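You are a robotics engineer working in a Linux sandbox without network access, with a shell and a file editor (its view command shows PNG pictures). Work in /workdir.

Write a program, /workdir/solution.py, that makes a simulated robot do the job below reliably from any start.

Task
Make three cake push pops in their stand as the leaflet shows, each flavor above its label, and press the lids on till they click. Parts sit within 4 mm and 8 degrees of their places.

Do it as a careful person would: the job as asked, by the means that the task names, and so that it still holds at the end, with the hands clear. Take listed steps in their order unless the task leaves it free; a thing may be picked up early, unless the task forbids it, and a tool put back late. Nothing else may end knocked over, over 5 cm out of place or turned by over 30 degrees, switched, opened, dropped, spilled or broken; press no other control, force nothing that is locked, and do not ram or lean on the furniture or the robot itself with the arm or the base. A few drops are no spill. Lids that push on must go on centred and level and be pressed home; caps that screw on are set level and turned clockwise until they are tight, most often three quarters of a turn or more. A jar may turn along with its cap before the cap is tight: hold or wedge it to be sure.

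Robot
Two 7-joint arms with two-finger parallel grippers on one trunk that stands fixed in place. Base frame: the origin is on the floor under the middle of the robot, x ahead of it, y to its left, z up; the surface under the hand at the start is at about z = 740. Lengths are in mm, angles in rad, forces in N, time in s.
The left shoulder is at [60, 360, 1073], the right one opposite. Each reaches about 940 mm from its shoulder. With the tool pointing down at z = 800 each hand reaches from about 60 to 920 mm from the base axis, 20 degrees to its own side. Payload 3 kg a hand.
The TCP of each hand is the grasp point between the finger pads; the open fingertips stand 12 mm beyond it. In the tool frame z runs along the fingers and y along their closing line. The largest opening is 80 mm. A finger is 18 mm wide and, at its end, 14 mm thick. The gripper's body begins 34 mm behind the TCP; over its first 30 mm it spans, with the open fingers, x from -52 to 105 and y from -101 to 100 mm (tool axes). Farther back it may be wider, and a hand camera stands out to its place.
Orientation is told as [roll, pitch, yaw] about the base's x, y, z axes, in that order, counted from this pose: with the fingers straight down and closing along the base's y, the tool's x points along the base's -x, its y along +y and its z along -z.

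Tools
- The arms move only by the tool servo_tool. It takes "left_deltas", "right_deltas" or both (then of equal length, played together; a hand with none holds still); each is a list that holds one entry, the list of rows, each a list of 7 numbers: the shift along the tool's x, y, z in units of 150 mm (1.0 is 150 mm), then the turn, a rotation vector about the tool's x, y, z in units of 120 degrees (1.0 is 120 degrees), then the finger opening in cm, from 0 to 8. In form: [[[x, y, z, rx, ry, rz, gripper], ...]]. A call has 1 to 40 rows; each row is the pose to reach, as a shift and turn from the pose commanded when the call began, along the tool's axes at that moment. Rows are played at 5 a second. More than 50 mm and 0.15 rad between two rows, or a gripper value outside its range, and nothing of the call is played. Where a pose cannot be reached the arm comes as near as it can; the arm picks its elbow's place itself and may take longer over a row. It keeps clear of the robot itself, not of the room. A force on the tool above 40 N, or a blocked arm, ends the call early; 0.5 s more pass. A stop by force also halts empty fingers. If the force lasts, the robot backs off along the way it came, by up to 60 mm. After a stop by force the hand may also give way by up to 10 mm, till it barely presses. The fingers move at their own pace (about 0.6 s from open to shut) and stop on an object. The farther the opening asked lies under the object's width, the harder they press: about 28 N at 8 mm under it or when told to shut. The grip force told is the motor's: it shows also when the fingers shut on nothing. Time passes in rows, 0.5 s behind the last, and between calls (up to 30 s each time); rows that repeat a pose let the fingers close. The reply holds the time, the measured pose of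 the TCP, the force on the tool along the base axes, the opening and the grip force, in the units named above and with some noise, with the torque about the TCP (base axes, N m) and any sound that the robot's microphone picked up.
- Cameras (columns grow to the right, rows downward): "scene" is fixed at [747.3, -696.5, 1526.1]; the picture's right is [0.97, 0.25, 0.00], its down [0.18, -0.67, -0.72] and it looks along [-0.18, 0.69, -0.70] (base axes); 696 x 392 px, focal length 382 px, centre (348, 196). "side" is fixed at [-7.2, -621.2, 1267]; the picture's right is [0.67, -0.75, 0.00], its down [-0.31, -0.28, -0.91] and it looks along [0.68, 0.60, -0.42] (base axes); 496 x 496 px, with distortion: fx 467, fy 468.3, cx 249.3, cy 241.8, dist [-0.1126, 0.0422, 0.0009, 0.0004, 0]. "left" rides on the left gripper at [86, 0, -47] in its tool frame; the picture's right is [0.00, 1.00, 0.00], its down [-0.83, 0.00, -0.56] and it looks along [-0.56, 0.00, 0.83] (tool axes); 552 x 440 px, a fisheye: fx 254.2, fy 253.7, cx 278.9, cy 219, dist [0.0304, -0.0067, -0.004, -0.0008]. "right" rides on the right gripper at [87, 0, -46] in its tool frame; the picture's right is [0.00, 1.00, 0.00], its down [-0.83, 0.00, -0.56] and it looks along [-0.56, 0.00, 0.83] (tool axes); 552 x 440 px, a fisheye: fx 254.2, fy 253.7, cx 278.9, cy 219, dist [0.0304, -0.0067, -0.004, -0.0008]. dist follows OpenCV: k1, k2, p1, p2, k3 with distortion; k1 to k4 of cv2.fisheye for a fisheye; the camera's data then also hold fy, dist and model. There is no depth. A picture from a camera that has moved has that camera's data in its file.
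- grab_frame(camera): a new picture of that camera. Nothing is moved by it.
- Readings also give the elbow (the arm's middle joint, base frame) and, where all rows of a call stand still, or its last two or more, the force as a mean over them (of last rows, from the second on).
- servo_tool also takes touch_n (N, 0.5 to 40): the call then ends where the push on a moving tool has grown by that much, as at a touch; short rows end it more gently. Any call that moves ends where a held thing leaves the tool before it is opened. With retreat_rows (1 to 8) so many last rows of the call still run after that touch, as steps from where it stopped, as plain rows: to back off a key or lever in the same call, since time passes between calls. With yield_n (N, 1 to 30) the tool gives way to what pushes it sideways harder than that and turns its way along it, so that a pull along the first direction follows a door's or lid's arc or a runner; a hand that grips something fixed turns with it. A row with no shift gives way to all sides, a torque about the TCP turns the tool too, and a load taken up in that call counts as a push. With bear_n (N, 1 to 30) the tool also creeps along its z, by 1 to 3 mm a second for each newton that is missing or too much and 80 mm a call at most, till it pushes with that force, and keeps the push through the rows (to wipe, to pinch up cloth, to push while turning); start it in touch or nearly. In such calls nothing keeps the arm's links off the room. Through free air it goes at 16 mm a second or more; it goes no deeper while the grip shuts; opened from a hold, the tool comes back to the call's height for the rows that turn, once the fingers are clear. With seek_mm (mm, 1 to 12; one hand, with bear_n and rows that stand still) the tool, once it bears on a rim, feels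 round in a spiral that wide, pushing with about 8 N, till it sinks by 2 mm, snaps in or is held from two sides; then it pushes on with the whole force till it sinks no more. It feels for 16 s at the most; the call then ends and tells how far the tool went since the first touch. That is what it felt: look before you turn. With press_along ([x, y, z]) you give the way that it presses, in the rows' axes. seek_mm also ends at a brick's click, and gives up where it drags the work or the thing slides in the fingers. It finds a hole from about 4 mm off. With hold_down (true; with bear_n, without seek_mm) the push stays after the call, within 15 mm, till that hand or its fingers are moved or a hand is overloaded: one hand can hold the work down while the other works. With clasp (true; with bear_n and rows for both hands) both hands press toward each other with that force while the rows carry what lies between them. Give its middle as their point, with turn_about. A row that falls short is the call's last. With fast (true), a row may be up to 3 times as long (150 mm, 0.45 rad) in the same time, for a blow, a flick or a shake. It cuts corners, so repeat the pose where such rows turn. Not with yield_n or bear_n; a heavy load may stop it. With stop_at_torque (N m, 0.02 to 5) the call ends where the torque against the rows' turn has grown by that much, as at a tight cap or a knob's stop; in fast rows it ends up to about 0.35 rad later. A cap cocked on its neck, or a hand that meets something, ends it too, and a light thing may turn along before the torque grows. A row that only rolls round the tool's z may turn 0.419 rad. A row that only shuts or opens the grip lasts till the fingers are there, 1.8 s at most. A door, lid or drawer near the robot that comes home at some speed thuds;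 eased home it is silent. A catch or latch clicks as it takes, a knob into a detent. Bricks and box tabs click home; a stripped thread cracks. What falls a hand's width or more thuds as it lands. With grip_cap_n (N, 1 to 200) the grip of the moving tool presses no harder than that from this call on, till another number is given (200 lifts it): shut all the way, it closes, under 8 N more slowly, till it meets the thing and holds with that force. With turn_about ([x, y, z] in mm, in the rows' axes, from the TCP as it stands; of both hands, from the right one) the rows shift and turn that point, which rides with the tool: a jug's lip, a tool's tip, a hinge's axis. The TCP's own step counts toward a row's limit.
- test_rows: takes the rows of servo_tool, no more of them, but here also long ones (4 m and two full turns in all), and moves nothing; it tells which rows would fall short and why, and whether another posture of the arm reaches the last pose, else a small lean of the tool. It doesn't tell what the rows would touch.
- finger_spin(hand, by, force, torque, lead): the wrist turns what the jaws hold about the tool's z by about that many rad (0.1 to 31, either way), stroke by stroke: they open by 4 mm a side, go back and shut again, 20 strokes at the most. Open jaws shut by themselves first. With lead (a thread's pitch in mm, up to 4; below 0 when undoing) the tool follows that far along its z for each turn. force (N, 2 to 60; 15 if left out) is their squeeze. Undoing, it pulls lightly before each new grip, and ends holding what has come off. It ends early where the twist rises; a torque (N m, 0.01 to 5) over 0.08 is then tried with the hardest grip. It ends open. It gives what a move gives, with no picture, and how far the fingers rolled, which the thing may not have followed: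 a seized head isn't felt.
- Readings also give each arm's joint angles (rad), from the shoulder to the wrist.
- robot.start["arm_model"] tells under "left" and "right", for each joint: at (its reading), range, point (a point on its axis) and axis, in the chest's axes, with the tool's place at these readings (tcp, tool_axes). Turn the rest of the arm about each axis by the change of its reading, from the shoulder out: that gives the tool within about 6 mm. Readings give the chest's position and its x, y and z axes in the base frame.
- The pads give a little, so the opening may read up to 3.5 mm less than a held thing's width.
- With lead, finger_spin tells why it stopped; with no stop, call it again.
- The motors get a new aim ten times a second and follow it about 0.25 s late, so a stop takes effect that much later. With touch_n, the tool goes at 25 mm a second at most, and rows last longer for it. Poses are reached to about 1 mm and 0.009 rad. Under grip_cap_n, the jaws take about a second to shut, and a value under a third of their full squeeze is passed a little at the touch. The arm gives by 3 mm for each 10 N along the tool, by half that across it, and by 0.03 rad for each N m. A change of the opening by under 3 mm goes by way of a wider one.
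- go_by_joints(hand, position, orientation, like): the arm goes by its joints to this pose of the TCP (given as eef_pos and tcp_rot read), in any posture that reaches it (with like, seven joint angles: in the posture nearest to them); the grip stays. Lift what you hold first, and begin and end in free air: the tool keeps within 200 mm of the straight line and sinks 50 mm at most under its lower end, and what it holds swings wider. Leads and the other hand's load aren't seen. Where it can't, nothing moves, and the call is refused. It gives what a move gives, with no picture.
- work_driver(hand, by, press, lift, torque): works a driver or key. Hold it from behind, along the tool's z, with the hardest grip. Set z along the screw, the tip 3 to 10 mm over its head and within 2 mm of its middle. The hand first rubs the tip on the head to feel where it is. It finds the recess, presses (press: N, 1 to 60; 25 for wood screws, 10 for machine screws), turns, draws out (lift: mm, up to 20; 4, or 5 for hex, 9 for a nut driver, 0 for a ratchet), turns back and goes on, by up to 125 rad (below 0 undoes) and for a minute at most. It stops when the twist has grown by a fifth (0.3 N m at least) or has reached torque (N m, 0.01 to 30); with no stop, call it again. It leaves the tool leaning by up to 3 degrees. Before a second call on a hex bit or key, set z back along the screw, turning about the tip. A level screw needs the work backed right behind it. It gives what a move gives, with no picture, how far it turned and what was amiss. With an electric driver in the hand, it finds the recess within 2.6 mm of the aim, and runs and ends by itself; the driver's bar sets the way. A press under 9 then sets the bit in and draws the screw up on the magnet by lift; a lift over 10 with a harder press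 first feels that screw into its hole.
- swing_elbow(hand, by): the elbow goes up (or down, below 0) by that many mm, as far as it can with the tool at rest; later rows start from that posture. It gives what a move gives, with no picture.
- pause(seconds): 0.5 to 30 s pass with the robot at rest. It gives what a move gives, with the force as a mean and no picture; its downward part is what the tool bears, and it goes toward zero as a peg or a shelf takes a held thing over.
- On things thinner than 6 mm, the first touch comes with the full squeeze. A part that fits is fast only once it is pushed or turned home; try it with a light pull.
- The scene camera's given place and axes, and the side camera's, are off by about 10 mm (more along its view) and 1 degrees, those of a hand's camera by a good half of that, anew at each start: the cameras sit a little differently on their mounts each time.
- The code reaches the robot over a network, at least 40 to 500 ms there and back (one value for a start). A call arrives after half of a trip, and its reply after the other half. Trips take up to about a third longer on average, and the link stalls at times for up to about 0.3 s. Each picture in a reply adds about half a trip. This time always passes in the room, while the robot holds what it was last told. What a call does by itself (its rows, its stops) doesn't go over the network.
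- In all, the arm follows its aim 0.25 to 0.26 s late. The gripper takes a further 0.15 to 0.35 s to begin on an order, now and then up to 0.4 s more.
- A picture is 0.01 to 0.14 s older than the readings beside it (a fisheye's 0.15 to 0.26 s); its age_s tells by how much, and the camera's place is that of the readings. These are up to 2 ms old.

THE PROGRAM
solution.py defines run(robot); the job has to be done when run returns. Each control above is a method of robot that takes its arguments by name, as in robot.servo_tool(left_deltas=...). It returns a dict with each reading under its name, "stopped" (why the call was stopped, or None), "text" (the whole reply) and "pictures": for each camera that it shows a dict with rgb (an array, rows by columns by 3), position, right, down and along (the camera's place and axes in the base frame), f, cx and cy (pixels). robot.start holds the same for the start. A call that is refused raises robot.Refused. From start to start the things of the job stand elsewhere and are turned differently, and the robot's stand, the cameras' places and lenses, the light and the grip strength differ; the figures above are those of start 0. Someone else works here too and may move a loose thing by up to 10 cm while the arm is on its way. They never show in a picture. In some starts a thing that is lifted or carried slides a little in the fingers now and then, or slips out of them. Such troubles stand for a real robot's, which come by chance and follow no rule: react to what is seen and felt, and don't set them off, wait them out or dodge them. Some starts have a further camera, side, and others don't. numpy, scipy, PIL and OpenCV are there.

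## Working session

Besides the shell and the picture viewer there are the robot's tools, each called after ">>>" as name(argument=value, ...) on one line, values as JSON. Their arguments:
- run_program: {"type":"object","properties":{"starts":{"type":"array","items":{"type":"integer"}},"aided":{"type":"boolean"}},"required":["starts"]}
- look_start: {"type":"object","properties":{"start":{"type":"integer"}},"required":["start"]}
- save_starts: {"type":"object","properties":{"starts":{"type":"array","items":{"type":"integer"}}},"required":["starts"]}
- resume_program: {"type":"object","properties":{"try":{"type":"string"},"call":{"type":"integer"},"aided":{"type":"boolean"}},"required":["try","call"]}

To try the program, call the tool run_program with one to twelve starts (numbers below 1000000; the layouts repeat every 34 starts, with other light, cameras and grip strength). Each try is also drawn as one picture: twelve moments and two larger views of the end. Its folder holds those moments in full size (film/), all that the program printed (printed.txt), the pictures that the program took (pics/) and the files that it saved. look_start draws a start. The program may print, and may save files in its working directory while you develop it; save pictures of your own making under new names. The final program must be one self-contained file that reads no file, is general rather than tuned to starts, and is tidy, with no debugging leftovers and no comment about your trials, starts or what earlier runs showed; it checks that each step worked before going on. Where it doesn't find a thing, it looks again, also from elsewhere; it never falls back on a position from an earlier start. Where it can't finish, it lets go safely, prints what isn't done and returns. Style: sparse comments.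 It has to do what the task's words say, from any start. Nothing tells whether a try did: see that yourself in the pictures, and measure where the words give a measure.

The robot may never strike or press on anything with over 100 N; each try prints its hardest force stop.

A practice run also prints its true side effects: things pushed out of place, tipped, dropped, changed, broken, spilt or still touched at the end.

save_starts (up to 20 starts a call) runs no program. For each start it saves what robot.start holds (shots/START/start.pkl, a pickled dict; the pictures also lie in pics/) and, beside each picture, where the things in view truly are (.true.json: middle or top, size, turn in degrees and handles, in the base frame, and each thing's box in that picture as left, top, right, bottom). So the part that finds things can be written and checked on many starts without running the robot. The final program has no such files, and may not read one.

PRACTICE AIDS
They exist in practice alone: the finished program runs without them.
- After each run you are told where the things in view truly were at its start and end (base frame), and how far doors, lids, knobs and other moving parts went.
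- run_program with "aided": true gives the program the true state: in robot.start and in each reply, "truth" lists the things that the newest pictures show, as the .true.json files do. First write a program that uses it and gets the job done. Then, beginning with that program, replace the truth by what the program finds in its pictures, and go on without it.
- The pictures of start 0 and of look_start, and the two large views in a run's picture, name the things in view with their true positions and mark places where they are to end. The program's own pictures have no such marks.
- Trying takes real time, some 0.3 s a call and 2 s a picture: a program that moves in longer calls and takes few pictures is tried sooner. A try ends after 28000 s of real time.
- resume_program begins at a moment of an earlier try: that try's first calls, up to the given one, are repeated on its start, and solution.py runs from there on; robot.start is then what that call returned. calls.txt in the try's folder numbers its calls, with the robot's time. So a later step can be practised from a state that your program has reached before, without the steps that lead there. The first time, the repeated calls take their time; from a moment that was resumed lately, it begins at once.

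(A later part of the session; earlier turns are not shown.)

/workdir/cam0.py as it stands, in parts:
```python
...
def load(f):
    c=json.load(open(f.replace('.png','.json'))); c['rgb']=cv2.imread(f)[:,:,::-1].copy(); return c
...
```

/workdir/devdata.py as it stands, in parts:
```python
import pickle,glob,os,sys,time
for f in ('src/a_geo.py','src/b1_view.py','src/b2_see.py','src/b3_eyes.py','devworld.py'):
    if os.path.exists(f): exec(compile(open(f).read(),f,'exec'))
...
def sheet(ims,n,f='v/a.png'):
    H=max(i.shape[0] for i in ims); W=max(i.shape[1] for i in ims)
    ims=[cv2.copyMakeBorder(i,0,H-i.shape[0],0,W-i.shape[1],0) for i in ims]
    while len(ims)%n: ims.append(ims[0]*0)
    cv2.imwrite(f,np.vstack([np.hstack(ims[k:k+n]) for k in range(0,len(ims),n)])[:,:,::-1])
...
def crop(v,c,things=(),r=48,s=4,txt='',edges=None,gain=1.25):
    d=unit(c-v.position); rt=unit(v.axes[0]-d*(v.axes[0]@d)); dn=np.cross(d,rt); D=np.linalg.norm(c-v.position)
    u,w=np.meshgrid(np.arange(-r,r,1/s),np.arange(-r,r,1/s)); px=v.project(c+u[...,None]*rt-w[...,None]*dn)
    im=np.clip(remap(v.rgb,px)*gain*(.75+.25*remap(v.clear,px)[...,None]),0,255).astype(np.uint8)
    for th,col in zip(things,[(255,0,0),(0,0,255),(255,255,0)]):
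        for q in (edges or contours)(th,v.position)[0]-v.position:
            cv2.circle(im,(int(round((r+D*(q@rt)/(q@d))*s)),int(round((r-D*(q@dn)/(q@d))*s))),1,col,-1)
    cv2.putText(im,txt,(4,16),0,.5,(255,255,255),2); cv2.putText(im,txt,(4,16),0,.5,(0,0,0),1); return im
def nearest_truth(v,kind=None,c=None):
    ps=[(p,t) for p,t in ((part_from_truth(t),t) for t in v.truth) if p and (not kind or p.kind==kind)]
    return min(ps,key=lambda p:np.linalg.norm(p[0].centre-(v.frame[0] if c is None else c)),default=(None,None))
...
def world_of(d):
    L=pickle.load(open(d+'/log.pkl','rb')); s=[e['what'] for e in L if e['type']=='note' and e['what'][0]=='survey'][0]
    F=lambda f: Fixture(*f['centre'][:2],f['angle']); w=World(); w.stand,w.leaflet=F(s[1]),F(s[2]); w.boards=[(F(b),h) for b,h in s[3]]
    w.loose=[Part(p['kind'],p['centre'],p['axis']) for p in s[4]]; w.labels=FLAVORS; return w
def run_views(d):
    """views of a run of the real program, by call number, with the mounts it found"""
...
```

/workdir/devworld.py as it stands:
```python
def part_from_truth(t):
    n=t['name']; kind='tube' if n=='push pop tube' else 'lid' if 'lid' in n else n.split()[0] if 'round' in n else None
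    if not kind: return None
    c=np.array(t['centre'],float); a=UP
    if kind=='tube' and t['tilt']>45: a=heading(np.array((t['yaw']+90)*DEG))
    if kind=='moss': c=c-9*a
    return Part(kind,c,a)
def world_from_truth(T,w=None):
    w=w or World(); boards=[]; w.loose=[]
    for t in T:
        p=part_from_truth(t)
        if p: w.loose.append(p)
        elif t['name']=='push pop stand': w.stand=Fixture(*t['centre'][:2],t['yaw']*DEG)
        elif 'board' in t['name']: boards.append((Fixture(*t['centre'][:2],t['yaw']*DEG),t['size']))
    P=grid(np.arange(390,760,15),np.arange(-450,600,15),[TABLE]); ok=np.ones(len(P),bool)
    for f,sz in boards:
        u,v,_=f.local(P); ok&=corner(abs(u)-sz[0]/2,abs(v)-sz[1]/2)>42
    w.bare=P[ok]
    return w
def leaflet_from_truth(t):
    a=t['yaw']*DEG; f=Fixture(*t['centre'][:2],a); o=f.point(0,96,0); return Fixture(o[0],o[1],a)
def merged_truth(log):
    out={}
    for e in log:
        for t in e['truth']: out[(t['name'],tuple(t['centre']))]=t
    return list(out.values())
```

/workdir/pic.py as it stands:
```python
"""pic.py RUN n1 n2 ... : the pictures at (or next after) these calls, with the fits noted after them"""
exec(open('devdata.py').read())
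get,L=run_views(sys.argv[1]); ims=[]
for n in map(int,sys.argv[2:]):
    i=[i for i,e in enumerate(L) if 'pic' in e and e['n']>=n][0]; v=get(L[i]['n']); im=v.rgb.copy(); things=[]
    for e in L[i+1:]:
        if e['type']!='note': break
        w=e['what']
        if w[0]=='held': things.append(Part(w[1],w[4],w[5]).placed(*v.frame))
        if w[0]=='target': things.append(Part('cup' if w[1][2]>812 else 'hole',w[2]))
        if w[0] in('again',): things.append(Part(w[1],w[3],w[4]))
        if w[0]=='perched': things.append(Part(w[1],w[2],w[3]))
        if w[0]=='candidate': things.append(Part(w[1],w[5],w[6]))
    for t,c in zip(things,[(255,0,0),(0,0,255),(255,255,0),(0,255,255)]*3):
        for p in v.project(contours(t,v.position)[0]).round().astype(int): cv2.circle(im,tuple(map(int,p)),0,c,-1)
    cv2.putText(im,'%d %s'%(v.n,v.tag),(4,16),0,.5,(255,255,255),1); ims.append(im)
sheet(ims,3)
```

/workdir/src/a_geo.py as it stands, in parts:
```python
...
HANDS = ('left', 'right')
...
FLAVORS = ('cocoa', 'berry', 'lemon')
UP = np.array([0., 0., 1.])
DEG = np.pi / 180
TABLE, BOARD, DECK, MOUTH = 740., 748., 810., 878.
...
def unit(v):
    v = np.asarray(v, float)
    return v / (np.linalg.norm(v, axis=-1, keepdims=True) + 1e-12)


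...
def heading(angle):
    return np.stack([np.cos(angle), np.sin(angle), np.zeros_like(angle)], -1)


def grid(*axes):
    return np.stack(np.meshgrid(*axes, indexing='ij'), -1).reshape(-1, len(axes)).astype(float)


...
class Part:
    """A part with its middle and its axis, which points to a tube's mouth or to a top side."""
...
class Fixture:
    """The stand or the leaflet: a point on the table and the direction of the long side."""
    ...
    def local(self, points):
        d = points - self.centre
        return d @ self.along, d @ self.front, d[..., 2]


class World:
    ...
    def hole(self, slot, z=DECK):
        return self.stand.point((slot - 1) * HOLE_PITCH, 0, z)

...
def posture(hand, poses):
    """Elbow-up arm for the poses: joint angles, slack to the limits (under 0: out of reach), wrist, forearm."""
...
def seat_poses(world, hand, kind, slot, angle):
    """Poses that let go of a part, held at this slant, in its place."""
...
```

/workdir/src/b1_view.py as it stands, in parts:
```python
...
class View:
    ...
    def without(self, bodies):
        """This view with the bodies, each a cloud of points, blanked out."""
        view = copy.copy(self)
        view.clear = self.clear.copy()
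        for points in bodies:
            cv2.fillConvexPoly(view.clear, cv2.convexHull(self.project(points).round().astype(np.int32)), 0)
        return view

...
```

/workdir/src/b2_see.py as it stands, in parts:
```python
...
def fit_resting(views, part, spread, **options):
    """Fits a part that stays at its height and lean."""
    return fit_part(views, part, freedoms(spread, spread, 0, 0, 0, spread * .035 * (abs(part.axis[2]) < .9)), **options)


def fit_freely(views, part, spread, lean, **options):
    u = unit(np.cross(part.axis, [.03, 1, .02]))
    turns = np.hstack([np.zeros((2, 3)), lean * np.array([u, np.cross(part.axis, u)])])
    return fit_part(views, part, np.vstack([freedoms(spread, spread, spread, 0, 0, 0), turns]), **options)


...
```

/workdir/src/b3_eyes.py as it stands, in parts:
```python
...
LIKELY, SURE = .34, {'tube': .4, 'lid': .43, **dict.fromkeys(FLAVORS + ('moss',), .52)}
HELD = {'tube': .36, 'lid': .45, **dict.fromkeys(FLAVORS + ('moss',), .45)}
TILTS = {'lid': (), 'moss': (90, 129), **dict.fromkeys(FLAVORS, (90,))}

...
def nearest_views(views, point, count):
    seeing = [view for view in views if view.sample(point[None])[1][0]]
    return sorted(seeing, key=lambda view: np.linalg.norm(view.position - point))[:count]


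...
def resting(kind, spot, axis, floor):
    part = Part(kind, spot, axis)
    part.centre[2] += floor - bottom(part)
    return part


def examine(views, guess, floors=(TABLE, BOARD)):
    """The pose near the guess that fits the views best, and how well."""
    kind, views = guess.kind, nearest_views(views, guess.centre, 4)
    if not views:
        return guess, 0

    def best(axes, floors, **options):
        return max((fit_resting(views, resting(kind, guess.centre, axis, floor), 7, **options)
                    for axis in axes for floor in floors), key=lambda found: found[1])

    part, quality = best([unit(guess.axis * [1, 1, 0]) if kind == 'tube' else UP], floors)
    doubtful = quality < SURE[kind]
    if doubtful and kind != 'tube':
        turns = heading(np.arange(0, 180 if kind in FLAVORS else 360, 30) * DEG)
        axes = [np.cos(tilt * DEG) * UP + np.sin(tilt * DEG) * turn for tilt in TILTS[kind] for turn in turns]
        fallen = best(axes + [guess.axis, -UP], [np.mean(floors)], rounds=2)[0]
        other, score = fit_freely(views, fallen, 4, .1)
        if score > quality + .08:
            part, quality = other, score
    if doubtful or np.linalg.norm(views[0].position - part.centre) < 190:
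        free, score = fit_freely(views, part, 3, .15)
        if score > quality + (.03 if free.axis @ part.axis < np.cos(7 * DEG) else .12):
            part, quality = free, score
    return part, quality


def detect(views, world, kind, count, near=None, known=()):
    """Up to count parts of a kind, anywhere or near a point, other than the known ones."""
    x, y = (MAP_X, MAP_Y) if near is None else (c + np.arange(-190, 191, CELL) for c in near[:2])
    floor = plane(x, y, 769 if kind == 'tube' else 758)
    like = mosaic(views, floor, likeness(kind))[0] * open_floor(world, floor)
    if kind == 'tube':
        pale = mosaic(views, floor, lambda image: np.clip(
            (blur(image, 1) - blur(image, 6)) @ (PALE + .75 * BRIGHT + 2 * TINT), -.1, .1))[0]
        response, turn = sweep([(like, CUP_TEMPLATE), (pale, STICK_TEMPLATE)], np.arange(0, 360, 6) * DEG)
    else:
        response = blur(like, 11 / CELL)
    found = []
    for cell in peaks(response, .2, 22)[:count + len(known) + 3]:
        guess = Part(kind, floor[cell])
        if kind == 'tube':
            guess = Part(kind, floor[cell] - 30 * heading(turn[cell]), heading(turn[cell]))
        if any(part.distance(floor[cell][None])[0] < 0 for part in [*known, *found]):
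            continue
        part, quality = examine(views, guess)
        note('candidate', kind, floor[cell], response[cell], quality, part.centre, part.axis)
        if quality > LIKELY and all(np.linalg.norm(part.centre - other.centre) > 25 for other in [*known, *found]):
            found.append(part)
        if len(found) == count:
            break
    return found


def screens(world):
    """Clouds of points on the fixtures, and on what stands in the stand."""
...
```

View /workdir/runs/013_start13/film.png

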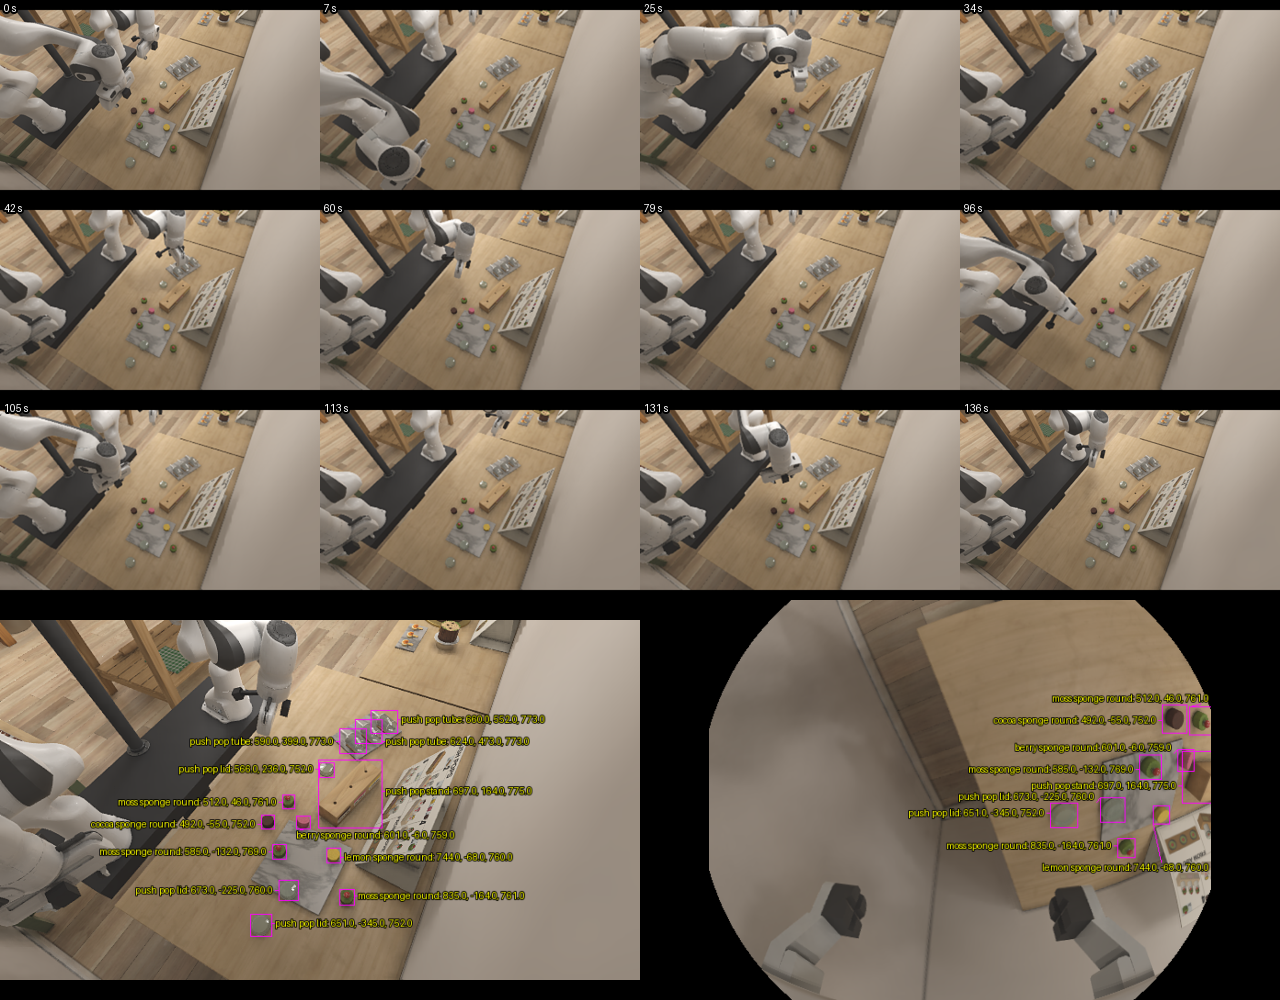

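```bash
cd /workdir && cat > t_lab.py <<'E'
exec(open('devdata.py').read())
ims=[]
for d in ('runs/013_start13','runs/013_start17','runs/013_start20'):
    get,L=run_views(d); ns=[e['n'] for e in L if 'pic' in e][:12]
    T=merged_truth([e for e in L if 'pic' in e]); st=[t for t in T if t['name']=='push pop stand'][0]; lf=[t for t in T if 'leaf' in t['name']]
    print(d,st['centre'],st['yaw'],[(l['centre'],l['yaw']) for l in lf])
    S=Fixture(*st['centre'][:2],st['yaw']*DEG)
    V=[get(n) for n in ns]
    V=sorted(V,key=lambda v:-S.local(v.position)[1])
    for v in V[:3]+V[-1:]:
        ims.append(crop(v,np.array(st['centre']),r=150,s=1.3,txt='%s %.0f'%(d[-2:],S.local(v.position)[1])))
sheet(ims,4)
E
OMP_NUM_THREADS=1 python3 t_lab.py
```

```text
runs/013_start13 [697.0, 164.0, 775.0] 76.0 [([916.0, 149.0, 873.0], -92.0)]
runs/013_start17 [587.0, 63.0, 775.0] 67.0 [([932.0, 81.0, 873.0], -91.0)]
runs/013_start20 [672.0, 164.0, 775.0] 93.0 [([917.0, 151.0, 873.0], -92.0)]
```

View /workdir/v/a.png

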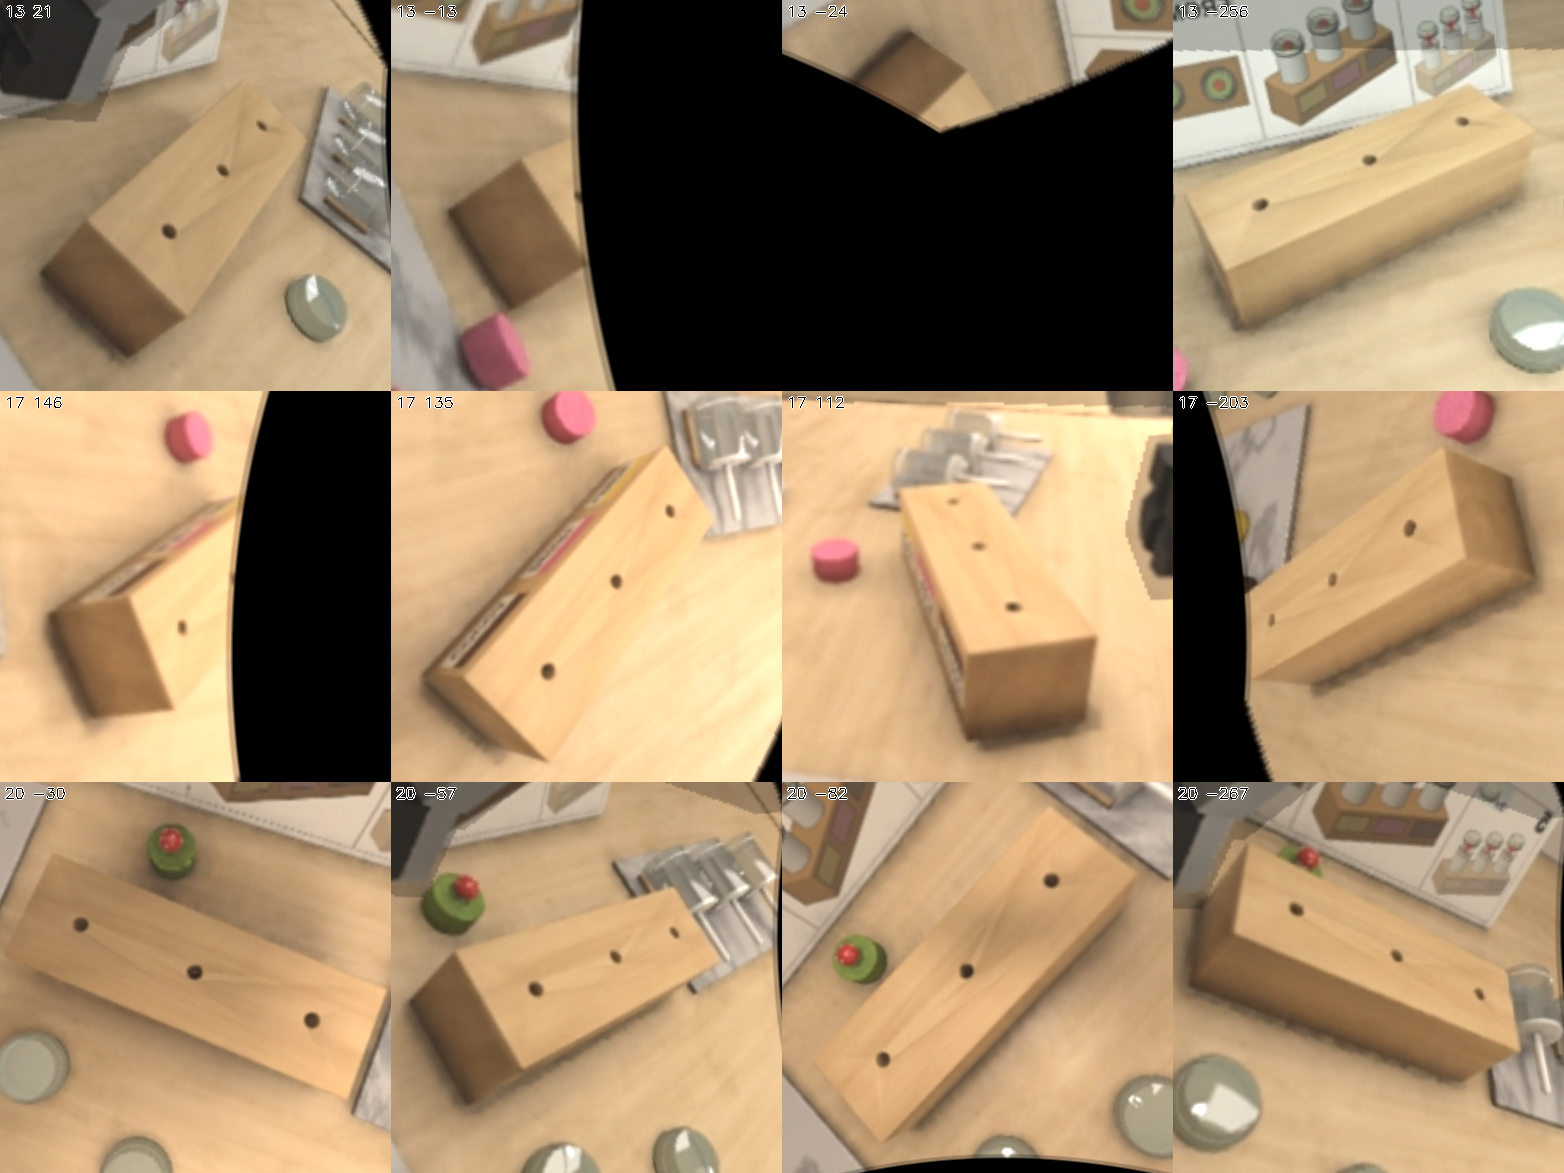

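```bash
cd /workdir && cat > t_x.py <<'E'
exec(open('devdata.py').read())
ims=[]
for d,ns,kind in (('runs/013_start7',(81,86,91),'lemon'),('runs/013_start9',(256,261,267),'lid')):
    get,L=run_views(d)
    for n in ns:
        i=[i for i,e in enumerate(L) if 'pic' in e and e['n']>=n][0]; v=get(L[i]['n'])
        w=[e['what'] for e in L[i+1:i+3] if e['type']=='note' and e['what'][0]=='again'][0]
        p,t=nearest_truth(v,kind); print(n,t['centre'],t['tilt'],t['yaw'],w[3],w[4],w[5],w[6])
        ims.append(crop(v,p.centre,[Part(kind,w[3],w[4])],txt='%d'%n))
    print([(e['what'][1],e['what'][4],e['what'][5],e['what'][6]) for e in L if e['type']=='note' and e['what'][0]=='candidate' and e['what'][1]==kind])
sheet(ims,3)
import glob
for d in sorted(glob.glob('runs/01[23]_*')):
    L=pickle.load(open(d+'/log.pkl','rb')); print(d,[np.round(e['what'][1:],2) for e in L if e['type']=='note' and e['what'][0]=='stand'])
E
OMP_NUM_THREADS=1 python3 t_x.py
```

```text
81 [680.0, -262.0, 759.0] 23 -75.0 [ 677.05 -264.18  766.2 ] [ 0.64  0.75 -0.17] 0.5629267249791766 0.563337574513159
86 [680.0, -262.0, 759.0] 23 -75.0 [ 679.39 -264.73  760.5 ] [0. 0. 1.] 0.6031775591655828 0.6031775591655828
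91 [680.0, -262.0, 759.0] 23 -75.0 [ 676.66 -264.42  766.94] [ 0.63  0.76 -0.15] 0.5751169917184555 0.5751169917184564
[('lemon', np.float64(0.5643598639049414), array([ 679.19, -262.59,  760.5 ]), array([0., 0., 1.]))]
256 [591.0, -255.0, 758.0] 13 -4.0 [ 591.14 -254.24  758.23] [-0.16 -0.05  0.99] 0.4486496879814766 0.44864968798147825
261 [591.0, -255.0, 758.0] 13 -4.0 [ 592.28 -254.48  759.8 ] [0. 0. 1.] 0.47415499206206324 0.47415499206206324
267 [591.0, -255.0, 758.0] 13 -4.0 [ 592.77 -254.65  752.73] [-0.14 -0.01  0.99] 0.44682959451452864 0.44682959451452864
[('lid', np.float64(0.5874425891653006), array([781.82, 144.83, 751.8 ]), array([0., 0., 1.])), ('lid', np.float64(0.5751874929784522), array([ 886.54, -306.4 ,  751.8 ]), array([0., 0., 1.])), ('lid', np.float64(0.46180047603222707), array([ 593.34, -254.27,  751.8 ]), array([0., 0., 1.]))]
runs/012_start1 [array([0.53, 0.15])]
runs/012_start26 [array([0.45, 0.21])]
runs/013_start11 [array([0.56, 0.2 ])]
runs/013_start12 [array([0.53, 0.14])]
runs/013_start13 [array([0.52, 0.72]), array([0.51, 0.72])]
runs/013_start14 [array([0.56, 0.16])]
runs/013_start15 [array([0.57, 0.17])]
runs/013_start17 [array([0.59, 0.72]), array([0.58, 0.72])]
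runs/013_start20 [array([0.54, 0.72]), array([0.51, 0.72])]
runs/013_start21 [array([0.57, 0.15])]
runs/013_start26 [array([0.45, 0.22])]
runs/013_start6 [array([0.56, 0.18])]
runs/013_start7 [array([0.57, 0.13])]
runs/013_start9 [array([0.54, 0.14])]
```

View /workdir/v/a.png

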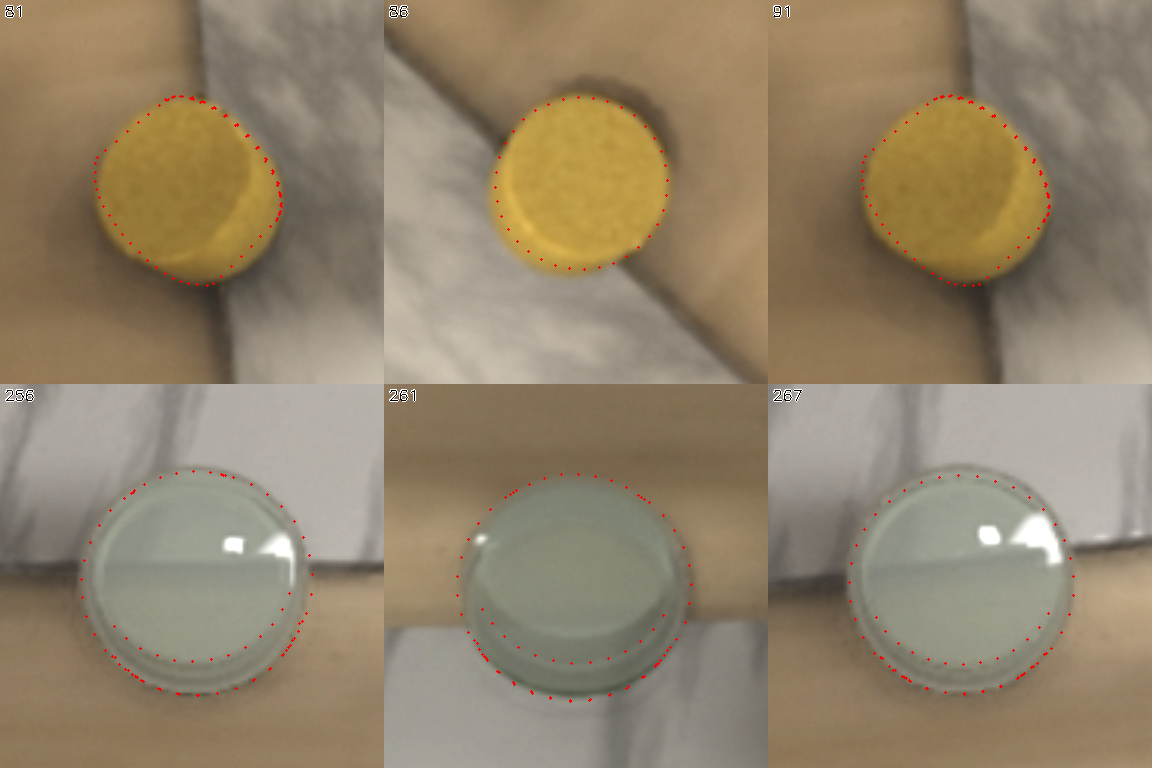

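```bash
cd /workdir && cp -r src src_v1 && python3 - <<'E'
import re
p='src/b3_eyes.py'; s=open(p).read()
a=s.index('def examine('); b=s.index('def detect(')
s=s[:a]+'''def tilted(tilts, turns):
    return [np.cos(tilt * DEG) * UP + np.sin(tilt * DEG) * heading(turn * DEG) for tilt, turn in grid(tilts, turns)]


def examine(views, guess, floors=(TABLE, BOARD)):
    """The pose near the guess that fits the views best, and how well."""
    kind, views = guess.kind, nearest_views(views, guess.centre, 4)
    if not views:
        return guess, 0

    def best(axes, floors, **options):
        return max((fit_resting(views, resting(kind, guess.centre, axis, floor), 7, **options)
                    for axis in axes for floor in floors), key=lambda found: found[1])

    part, quality = best([unit(guess.axis * [1, 1, 0]) if kind == 'tube' else UP], floors)
    if quality < SURE[kind] or np.linalg.norm(views[0].position - part.centre) < 220:
        start = part if kind == 'tube' else best(tilted([LEAN[kind]], range(0, 360, 45)), [min(floors)], rounds=2)[0]
        free, score = fit_freely(views, start, 3, .15)
        note('lean', kind, quality, score, free.axis)
        if score > quality + (.03 if free.axis @ part.axis < np.cos(7 * DEG) else .12):
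            part, quality = free, score
    if quality < SURE[kind] and kind != 'tube':
        axes = tilted(FALLEN[kind], range(0, 180 if kind in FLAVORS else 360, 30))
        fallen, score = fit_freely(views, best(axes + [guess.axis, -UP], [np.mean(floors)], rounds=2)[0], 4, .1)
        if score > quality + .08:
            part, quality = fallen, score
    return part, quality


'''+s[b:]
s=s.replace("TILTS = {'lid': (), 'moss': (90, 129), **dict.fromkeys(FLAVORS, (90,))}","""# Tilts in degrees: on the edge of a board, and after a fall.
LEAN = {'lid': 13, **dict.fromkeys(FLAVORS + ('moss',), 20)}
FALLEN = {'lid': (), 'moss': (90, 129), **dict.fromkeys(FLAVORS, (90,))}""")
open(p,'w').write(s)
E
cat > t_pick.py <<'E'
exec(open('devdata.py').read())
N=[]
def note(*a): N.append(a)
for d in sys.argv[1:]:
    get,L=run_views(d)
    try: w=world_of(d)
    except Exception: continue
    es=[e for e in L if 'pic' in e]; bodies=screens(w); S=[get(e['n']).without(bodies) for e in es[:12]]; T0=merged_truth(es[:12])
    last=None; seen={}
    for i,e in enumerate(L):
        if e.get('tag')!='pick': continue
        a=[x['what'] for x in L[i+1:i+3] if x['type']=='note' and x['what'][0]=='again']
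        if not a or a[0][1]=='tube': continue
        v=get(e['n']).without(bodies); p,t=nearest_truth(v,a[0][1],a[0][2])
        if p is None or np.linalg.norm(p.centre-a[0][2])>15: continue
        key=(p.kind,tuple(t['centre'])); seen.setdefault(key,[]).append(v)
        if len(seen[key])>3: continue
        old=nearest_views(S,p.centre,3) if any(x['centre']==t['centre'] for x in T0) else []
        out=[]
        for vs in (seen[key][-2:] if len(seen[key])==2 else seen[key][-1:], old+seen[key]):
            N.clear(); t0=time.time(); f,q=examine(vs,Part(p.kind,a[0][2])); dt=time.time()-t0
            l=[n for n in N if n[0]=='lean']
            out.append('%s tilt%3.0f q%.2f %s %.1fs'%(np.round(f.centre-p.centre,1),np.degrees(np.arccos(f.axis[2])),q,'(%.2f %.2f %2.0f)'%(l[0][2],l[0][3],np.degrees(np.arccos(l[0][4][2]))) if l else '',dt))
        print(d[9:],e['n'],p.kind,'T%d'%t['tilt'],' | '.join(out),flush=True)
E
export OMP_NUM_THREADS=1
(python3 t_pick.py runs/013_start{7,9,12,6,11} > /tmp/p1.txt 2>&1 &  python3 t_pick.py runs/013_start{14,15,21,26} runs/012_start1 > /tmp/p2.txt 2>&1; wait); cat /tmp/p1.txt /tmp/p2.txt | awk '$4!="T0"' ; echo; cat /tmp/p1.txt /tmp/p2.txt | awk '$4=="T0"' | grep -E 'tilt *[1-9]' ; cat /tmp/p1.txt /tmp/p2.txt | wc -l; head -20 /tmp/p2.txt
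```

```text
start7 81 lemon T23 [-0.6 -0.6  0.9] tilt 24 q0.68 (0.45 0.68 24) 0.6s | [-0.5 -0.6  0.6] tilt 24 q0.68 (0.52 0.68 24) 2.0s
start7 86 lemon T23 [-0.7 -0.9  1.1] tilt 24 q0.67 (0.50 0.67 24) 1.0s | [-0.6 -0.9  0.8] tilt 24 q0.67 (0.51 0.67 24) 1.9s
start7 91 lemon T23 [-0.6 -0.6  1.3] tilt 23 q0.68 (0.45 0.68 23) 0.6s | [-0.6 -0.8  1.1] tilt 24 q0.67 (0.48 0.67 24) 1.9s
start9 256 lid T13 [ 0.9  0.6 -0.9] tilt 12 q0.45 (0.40 0.45 12) 0.5s | [ 1.1  0.4 -1.6] tilt 14 q0.49 (0.43 0.49 14) 1.4s
start9 261 lid T13 [-0.1  0.5  1. ] tilt 14 q0.49 (0.43 0.49 14) 0.8s | [0.1 0.3 0.9] tilt 14 q0.48 (0.40 0.48 14) 1.6s
start9 267 lid T13 [ 0.9  0.2 -1.8] tilt 10 q0.45 (0.39 0.45 10) 0.5s | [0.1 0.3 1. ] tilt 14 q0.47 (0.40 0.47 14) 1.5s
start12 245 moss T23 [-2.9 -1.3  2.3] tilt 23 q0.68 (0.43 0.68 23) 0.7s | [-3.9 -1.2  1.1] tilt 24 q0.66 (0.45 0.66 24) 2.1s
start12 247 moss T23 [-2.9 -1.1  2.1] tilt 22 q0.65 (0.38 0.65 22) 1.3s | [-3.7 -1.   1.4] tilt 23 q0.64 (0.40 0.64 23) 2.7s
start6 146 moss T14 [-0.2  1.2  2. ] tilt 14 q0.73 (0.48 0.73 14) 0.8s | [-0.2  2.7  0.2] tilt 15 q0.67 (0.47 0.67 15) 2.6s
start6 148 moss T14 [-0.3  1.6  1.2] tilt 14 q0.66 (0.40 0.66 14) 1.4s | [-0.3  2.3  0.6] tilt 14 q0.65 (0.41 0.65 14) 2.6s
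start6 204 lid T11 [-0.2  0.  -3.8] tilt 22 q0.53 (0.42 0.53 22) 0.5s | [-0.9  0.6 -1.5] tilt 13 q0.57 (0.42 0.57 13) 1.5s
start6 207 lid T12 [-1.1  0.6  0.6] tilt 14 q0.56 (0.47 0.56 14) 0.6s | [-0.6  0.4 -1.4] tilt 13 q0.58 (0.49 0.58 13) 1.9s
start6 233 lid T11 [-0.   0.1 -0.3] tilt 11 q0.49 (0.41 0.49 11) 0.8s | [-0.5  0.3 -1.4] tilt 12 q0.53 (0.39 0.53 12) 1.5s
start6 235 lid T11 [ 0.  -0.1  0.3] tilt 11 q0.50 (0.43 0.50 11) 0.6s | [-0.4  0.  -0.7] tilt 11 q0.49 (0.38 0.49 11) 1.9s
start6 255 lid T12 [-0.6  0.3 -0.6] tilt 13 q0.57 (0.43 0.57 13) 0.9s | [-0.6  0.4 -1.2] tilt 13 q0.57 (0.47 0.57 13) 1.6s
start6 257 lid T12 [-0.4  0.8 -1. ] tilt 13 q0.63 (0.38 0.63 13) 0.6s | [-0.7  0.4 -0.4] tilt 13 q0.57 (0.40 0.57 13) 1.6s
start21 278 lid T9 [1.3 2.1 1.9] tilt 11 q0.57 (0.45 0.57 11) 0.5s | [ 1.2  0.7 -0.6] tilt 11 q0.50 (0.42 0.50 11) 1.5s
start21 281 lid T9 [1.4 2.1 1.8] tilt 13 q0.55 (0.43 0.55 13) 0.8s | [ 1.1  0.9 -0.4] tilt 10 q0.51 (0.42 0.51 10) 1.6s
start21 283 lid T9 [0.9 0.9 0.5] tilt 10 q0.60 (0.40 0.60 10) 0.5s | [1.2 1.5 1. ] tilt 11 q0.52 (0.37 0.52 11) 2.1s
start1 268 lid T12 [-1.   0.3  1.1] tilt 13 q0.50 (0.44 0.50 13) 0.5s | [-0.6 -0.1 -0.5] tilt 14 q0.54 (0.47 0.54 14) 1.6s
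start1 271 lid T12 [-0.8  0.1  0.9] tilt 13 q0.52 (0.45 0.52 13) 0.8s | [-0.7  0.1  0.1] tilt 14 q0.53 (0.46 0.53 14) 1.4s
start1 273 lid T12 [-0.6  0.6  0.7] tilt 13 q0.57 (0.40 0.57 13) 0.5s | [-0.8  0.2  1. ] tilt 13 q0.53 (0.41 0.53 13) 1.7s

start12 263 lid T0 [-1.9 -0.6 -2.2] tilt 13 q0.48 (0.45 0.48 13) 0.6s | [-0.8 -1.2 -0.2] tilt  0 q0.47 (0.47 0.46 13) 1.6s
start11 196 lid T0 [-2.1  0.8 -1. ] tilt 15 q0.53 (0.49 0.53 15) 0.5s | [-0.5  1.  -0.2] tilt  0 q0.52 (0.52 0.48 13) 1.5s
start21 225 lid T0 [-0.9  0.3 -0.8] tilt 13 q0.52 (0.47 0.52 13) 0.5s | [ 0.1  0.4 -0.2] tilt  0 q0.51 (0.51 0.52  2) 1.9s
start21 252 lid T0 [-1.   2.  -0.4] tilt 15 q0.47 (0.44 0.47 15) 0.6s | [ 0.9  0.1 -0.2] tilt  0 q0.42 (0.42 0.42  7) 2.3s
start26 330 lid T0 [ 0.6 -1.9 -0.9] tilt 18 q0.52 (0.49 0.52 18) 0.5s | [ 0.5  0.2 -0.2] tilt  0 q0.55 (0.55 0.50 13) 1.6s
start1 247 lid T0 [-2.2  0.9 -1.1] tilt 16 q0.53 (0.47 0.53 16) 1.0s | [-1.2  1.  -0.2] tilt  0 q0.46 (0.46 0.48 16) 1.7s
190
start14 82 cocoa T0 [ 1.  -0.3  0.5] tilt  0 q0.66 (0.66 0.62 30) 0.5s | [0.6 0.2 0.5] tilt  0 q0.65 (0.65 0.65  6) 1.9s
start14 84 cocoa T0 [ 1.  -0.3  0.5] tilt  0 q0.63 (0.63 0.66  3) 1.0s | [ 1.  -0.3  0.5] tilt  0 q0.62 (0.62 0.65  4) 2.2s
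start14 100 berry T0 [-1.3 -1.7  0.5] tilt  0 q0.65 (0.65 0.69  2) 0.6s | [-0.4 -0.3  0.5] tilt  0 q0.63 (0.63 0.65  3) 2.1s
start14 102 berry T0 [-1.3 -1.7  0.5] tilt  0 q0.62 (0.62 0.62  8) 1.3s | [-1.1 -1.3  0.5] tilt  0 q0.58 (0.58 0.64  3) 2.4s
start14 118 lemon T0 [-0.   1.4  0.5] tilt  0 q0.67 (0.67 0.69  5) 0.6s | [0.1 0.9 0.5] tilt  0 q0.68 (0.68 0.66  8) 1.6s
start14 120 lemon T0 [-0.   1.4  0.5] tilt  0 q0.64 (0.64 0.68  4) 1.0s | [-0.   1.4  0.5] tilt  0 q0.65 (0.65 0.67  4) 2.1s
start14 132 lemon T0 [-0.2  0.8  0.5] tilt  0 q0.67 (0.67 0.69  4) 0.6s | [-0.2  0.8  0.5] tilt  0 q0.67 (0.67 0.69  4) 0.6s
start14 134 lemon T0 [-0.2  0.8  0.5] tilt  0 q0.65 (0.65 0.67  3) 1.2s | [-0.2  0.8  0.5] tilt  0 q0.65 (0.65 0.67  3) 1.2s
start14 148 moss T0 [0.2 1.4 0.5] tilt  0 q0.68 (0.68 0.69  2) 0.7s | [0.2 1.1 0.5] tilt  0 q0.70 (0.70 0.71  1) 2.3s
start14 150 moss T0 [0.2 1.4 0.5] tilt  0 q0.63 (0.63 0.66  2) 1.6s | [0.2 1.4 0.5] tilt  0 q0.66 (0.66 0.67  2) 2.9s
start14 165 moss T0 [-0.5 -0.9  0.5] tilt  0 q0.69 (0.69 0.70  1) 0.6s | [-0.2  0.3  0.5] tilt  0 q0.64 (0.64 0.65  1) 2.4s
start14 167 moss T0 [-0.5 -0.9  0.5] tilt  0 q0.63 (0.63 0.66  1) 1.4s | [-0.3 -0.4  0.5] tilt  0 q0.62 (0.62 0.64  1) 2.7s
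start14 185 moss T0 [ 1.1 -0.1  0.5] tilt  0 q0.69 (0.69 0.69  1) 0.7s | [0.4 0.2 0.5] tilt  0 q0.66 (0.66 0.67  1) 2.3s
start14 187 moss T0 [ 1.1 -0.1  0.5] tilt  0 q0.65 (0.65 0.67  1) 1.4s | [ 1.1 -0.1  0.5] tilt  0 q0.66 (0.66 0.66  1) 2.7s
start14 206 lid T0 [-0.3  1.  -0.2] tilt  0 q0.47 (0.47 0.50  4) 0.5s | [-1.   1.3 -0.2] tilt  0 q0.49 (0.49 0.50  2) 1.4s
start14 208 lid T0 [ 0.2  0.3 -0.2] tilt  0 q0.48 (0.48 0.49  6) 0.9s | [-0.1  0.6 -0.2] tilt  0 q0.46 (0.46 0.49  3) 1.8s
start14 232 lid T0 [-0.4  0.8 -0.2] tilt  0 q0.48 (0.48 0.48 13) 0.5s | [-0.4  0.8 -0.2] tilt  0 q0.50 (0.50 0.51  2) 1.7s
start14 234 lid T0 [ 0.   1.1 -0.2] tilt  0 q0.50 (0.50 0.52  2) 1.0s | [-0.   1.  -0.2] tilt  0 q0.51 (0.51 0.52  2) 1.7s
start14 257 lid T0 [-0.7 -0.9 -0.2] tilt  0 q0.47 (0.47 0.48  9) 0.6s | [-0.3 -0.4 -0.2] tilt  0 q0.42 (0.42 0.43  3) 2.0s
start14 259 lid T0 [-0.6 -2.  -0.2] tilt  0 q0.50 (0.50 0.53  3) 1.0s | [-0.5 -1.9 -0.2] tilt  0 q0.43 (0.43 0.47  4) 1.7s
```

```bash
cd /workdir && export OMP_NUM_THREADS=1; python3 pic.py runs/013_start12 38 70 105; python3 - <<'E'
exec(open('devdata.py').read())
w=world_of('runs/013_start26'); w.filled=[['tube','lid']]*3
L=pickle.load(open('runs/013_start26/log.pkl','rb'))
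for e in L:
    if e.get('n',0) in range(338,350) and e['type']!='grab_frame': r=e['reply']; h=e['hand']; print(e['n'],e['type'],h,r[h+'_eef_pos'],r[h+'_tcp_rot'],r['stopped'],[l for l in r['text'].split('\n') if 'short' in l or 'reach' in l])
for slot in range(3):
  for hand in HANDS:
    poses,cost=seat_poses(w,hand,'lid',slot,0); print(slot,w.hole(slot),hand,cost.min(), posture(hand,poses)[1].max(), posture(hand,poses+[0,0,60,0,0])[1].max())
for e in pickle.load(open('runs/013_start12/log.pkl','rb')):
    if e['type']=='note' and e['what'][0] in('held','target','error'): print(e['what'])
    if e.get('n',0)>45: break
E
```

```text
339 servo_tool right [726.6, 173.4, 910.1] [0.0, -0.258, 0.791] None []
341 servo_tool right [726.6, 173.2, 887.2] [0.0, -0.258, 0.791] None []
342 servo_tool right [726.5, 173.4, 886.6] [0.0, -0.258, 0.791] None []
343 servo_tool right [726.8, 173.0, 951.2] [0.0, -0.258, 0.791] None []
345 servo_tool right [726.2, 172.4, 950.9] [0.0, -0.248, 0.791] None ['right hand out of reach, approached as far as the arm can: row 2 (row 2: the arm is stretched; short by 1.0 mm and 0.07 rad)']
346 servo_tool right [724.3, 171.6, 950.6] [-0.004, -0.237, 0.791] None ['right hand out of reach, approached as far as the arm can: row 2 (row 2: the arm is stretched; short by 4.0 mm and 0.087 rad)']
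347 servo_tool right [724.5, 172.1, 942.2] [-0.004, -0.237, 0.791] None ['right hand out of reach, approached as far as the arm can: row 4 (row 4: the arm is stretched; short by 4.0 mm and 0.0 rad)']
348 servo_tool right [714.8, 162.3, 1001.5] [-0.004, -0.237, 0.791] None []
349 servo_tool right [714.9, 162.3, 1001.4] [-0.004, -0.237, 0.791] None []
0 [726. 174. 810.] left 3.6037499999999865 0.6759927696210108 0.7859489598727507
0 [726. 174. 810.] right 450.0 -0.6226334458961525 -0.648501786329576
1 [726.  89. 810.] left 3.60374999999999 0.7403289376429534 0.8329715227428561
1 [726.  89. 810.] right 6.076174382370955 0.18003726530689204 -0.05265226450152385
2 [726.   4. 810.] left 3.60374999999999 0.6577000792382445 0.6283860022644819
2 [726.   4. 810.] right 3.619749999999993 0.633153591436732 0.6028226599939484
['held', 'tube', array([42.24,  0.  , 24.81]), array([-0.87,  0.  , -0.5 ]), array([41.21,  2.04, 23.5 ]), array([-0.89, -0.02, -0.45]), np.float64(0.3927303856820237)]
['target', array([621.01, -81.13, 810.  ]), array([621.01, -81.13, 810.  ]), 0.0]
['held', 'tube', array([41.21,  2.04, 23.5 ]), array([-0.89, -0.02, -0.45]), array([42.48, -0.79, 25.47]), array([-0.87,  0.  , -0.5 ]), np.float64(0.5429783936561465)]
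```

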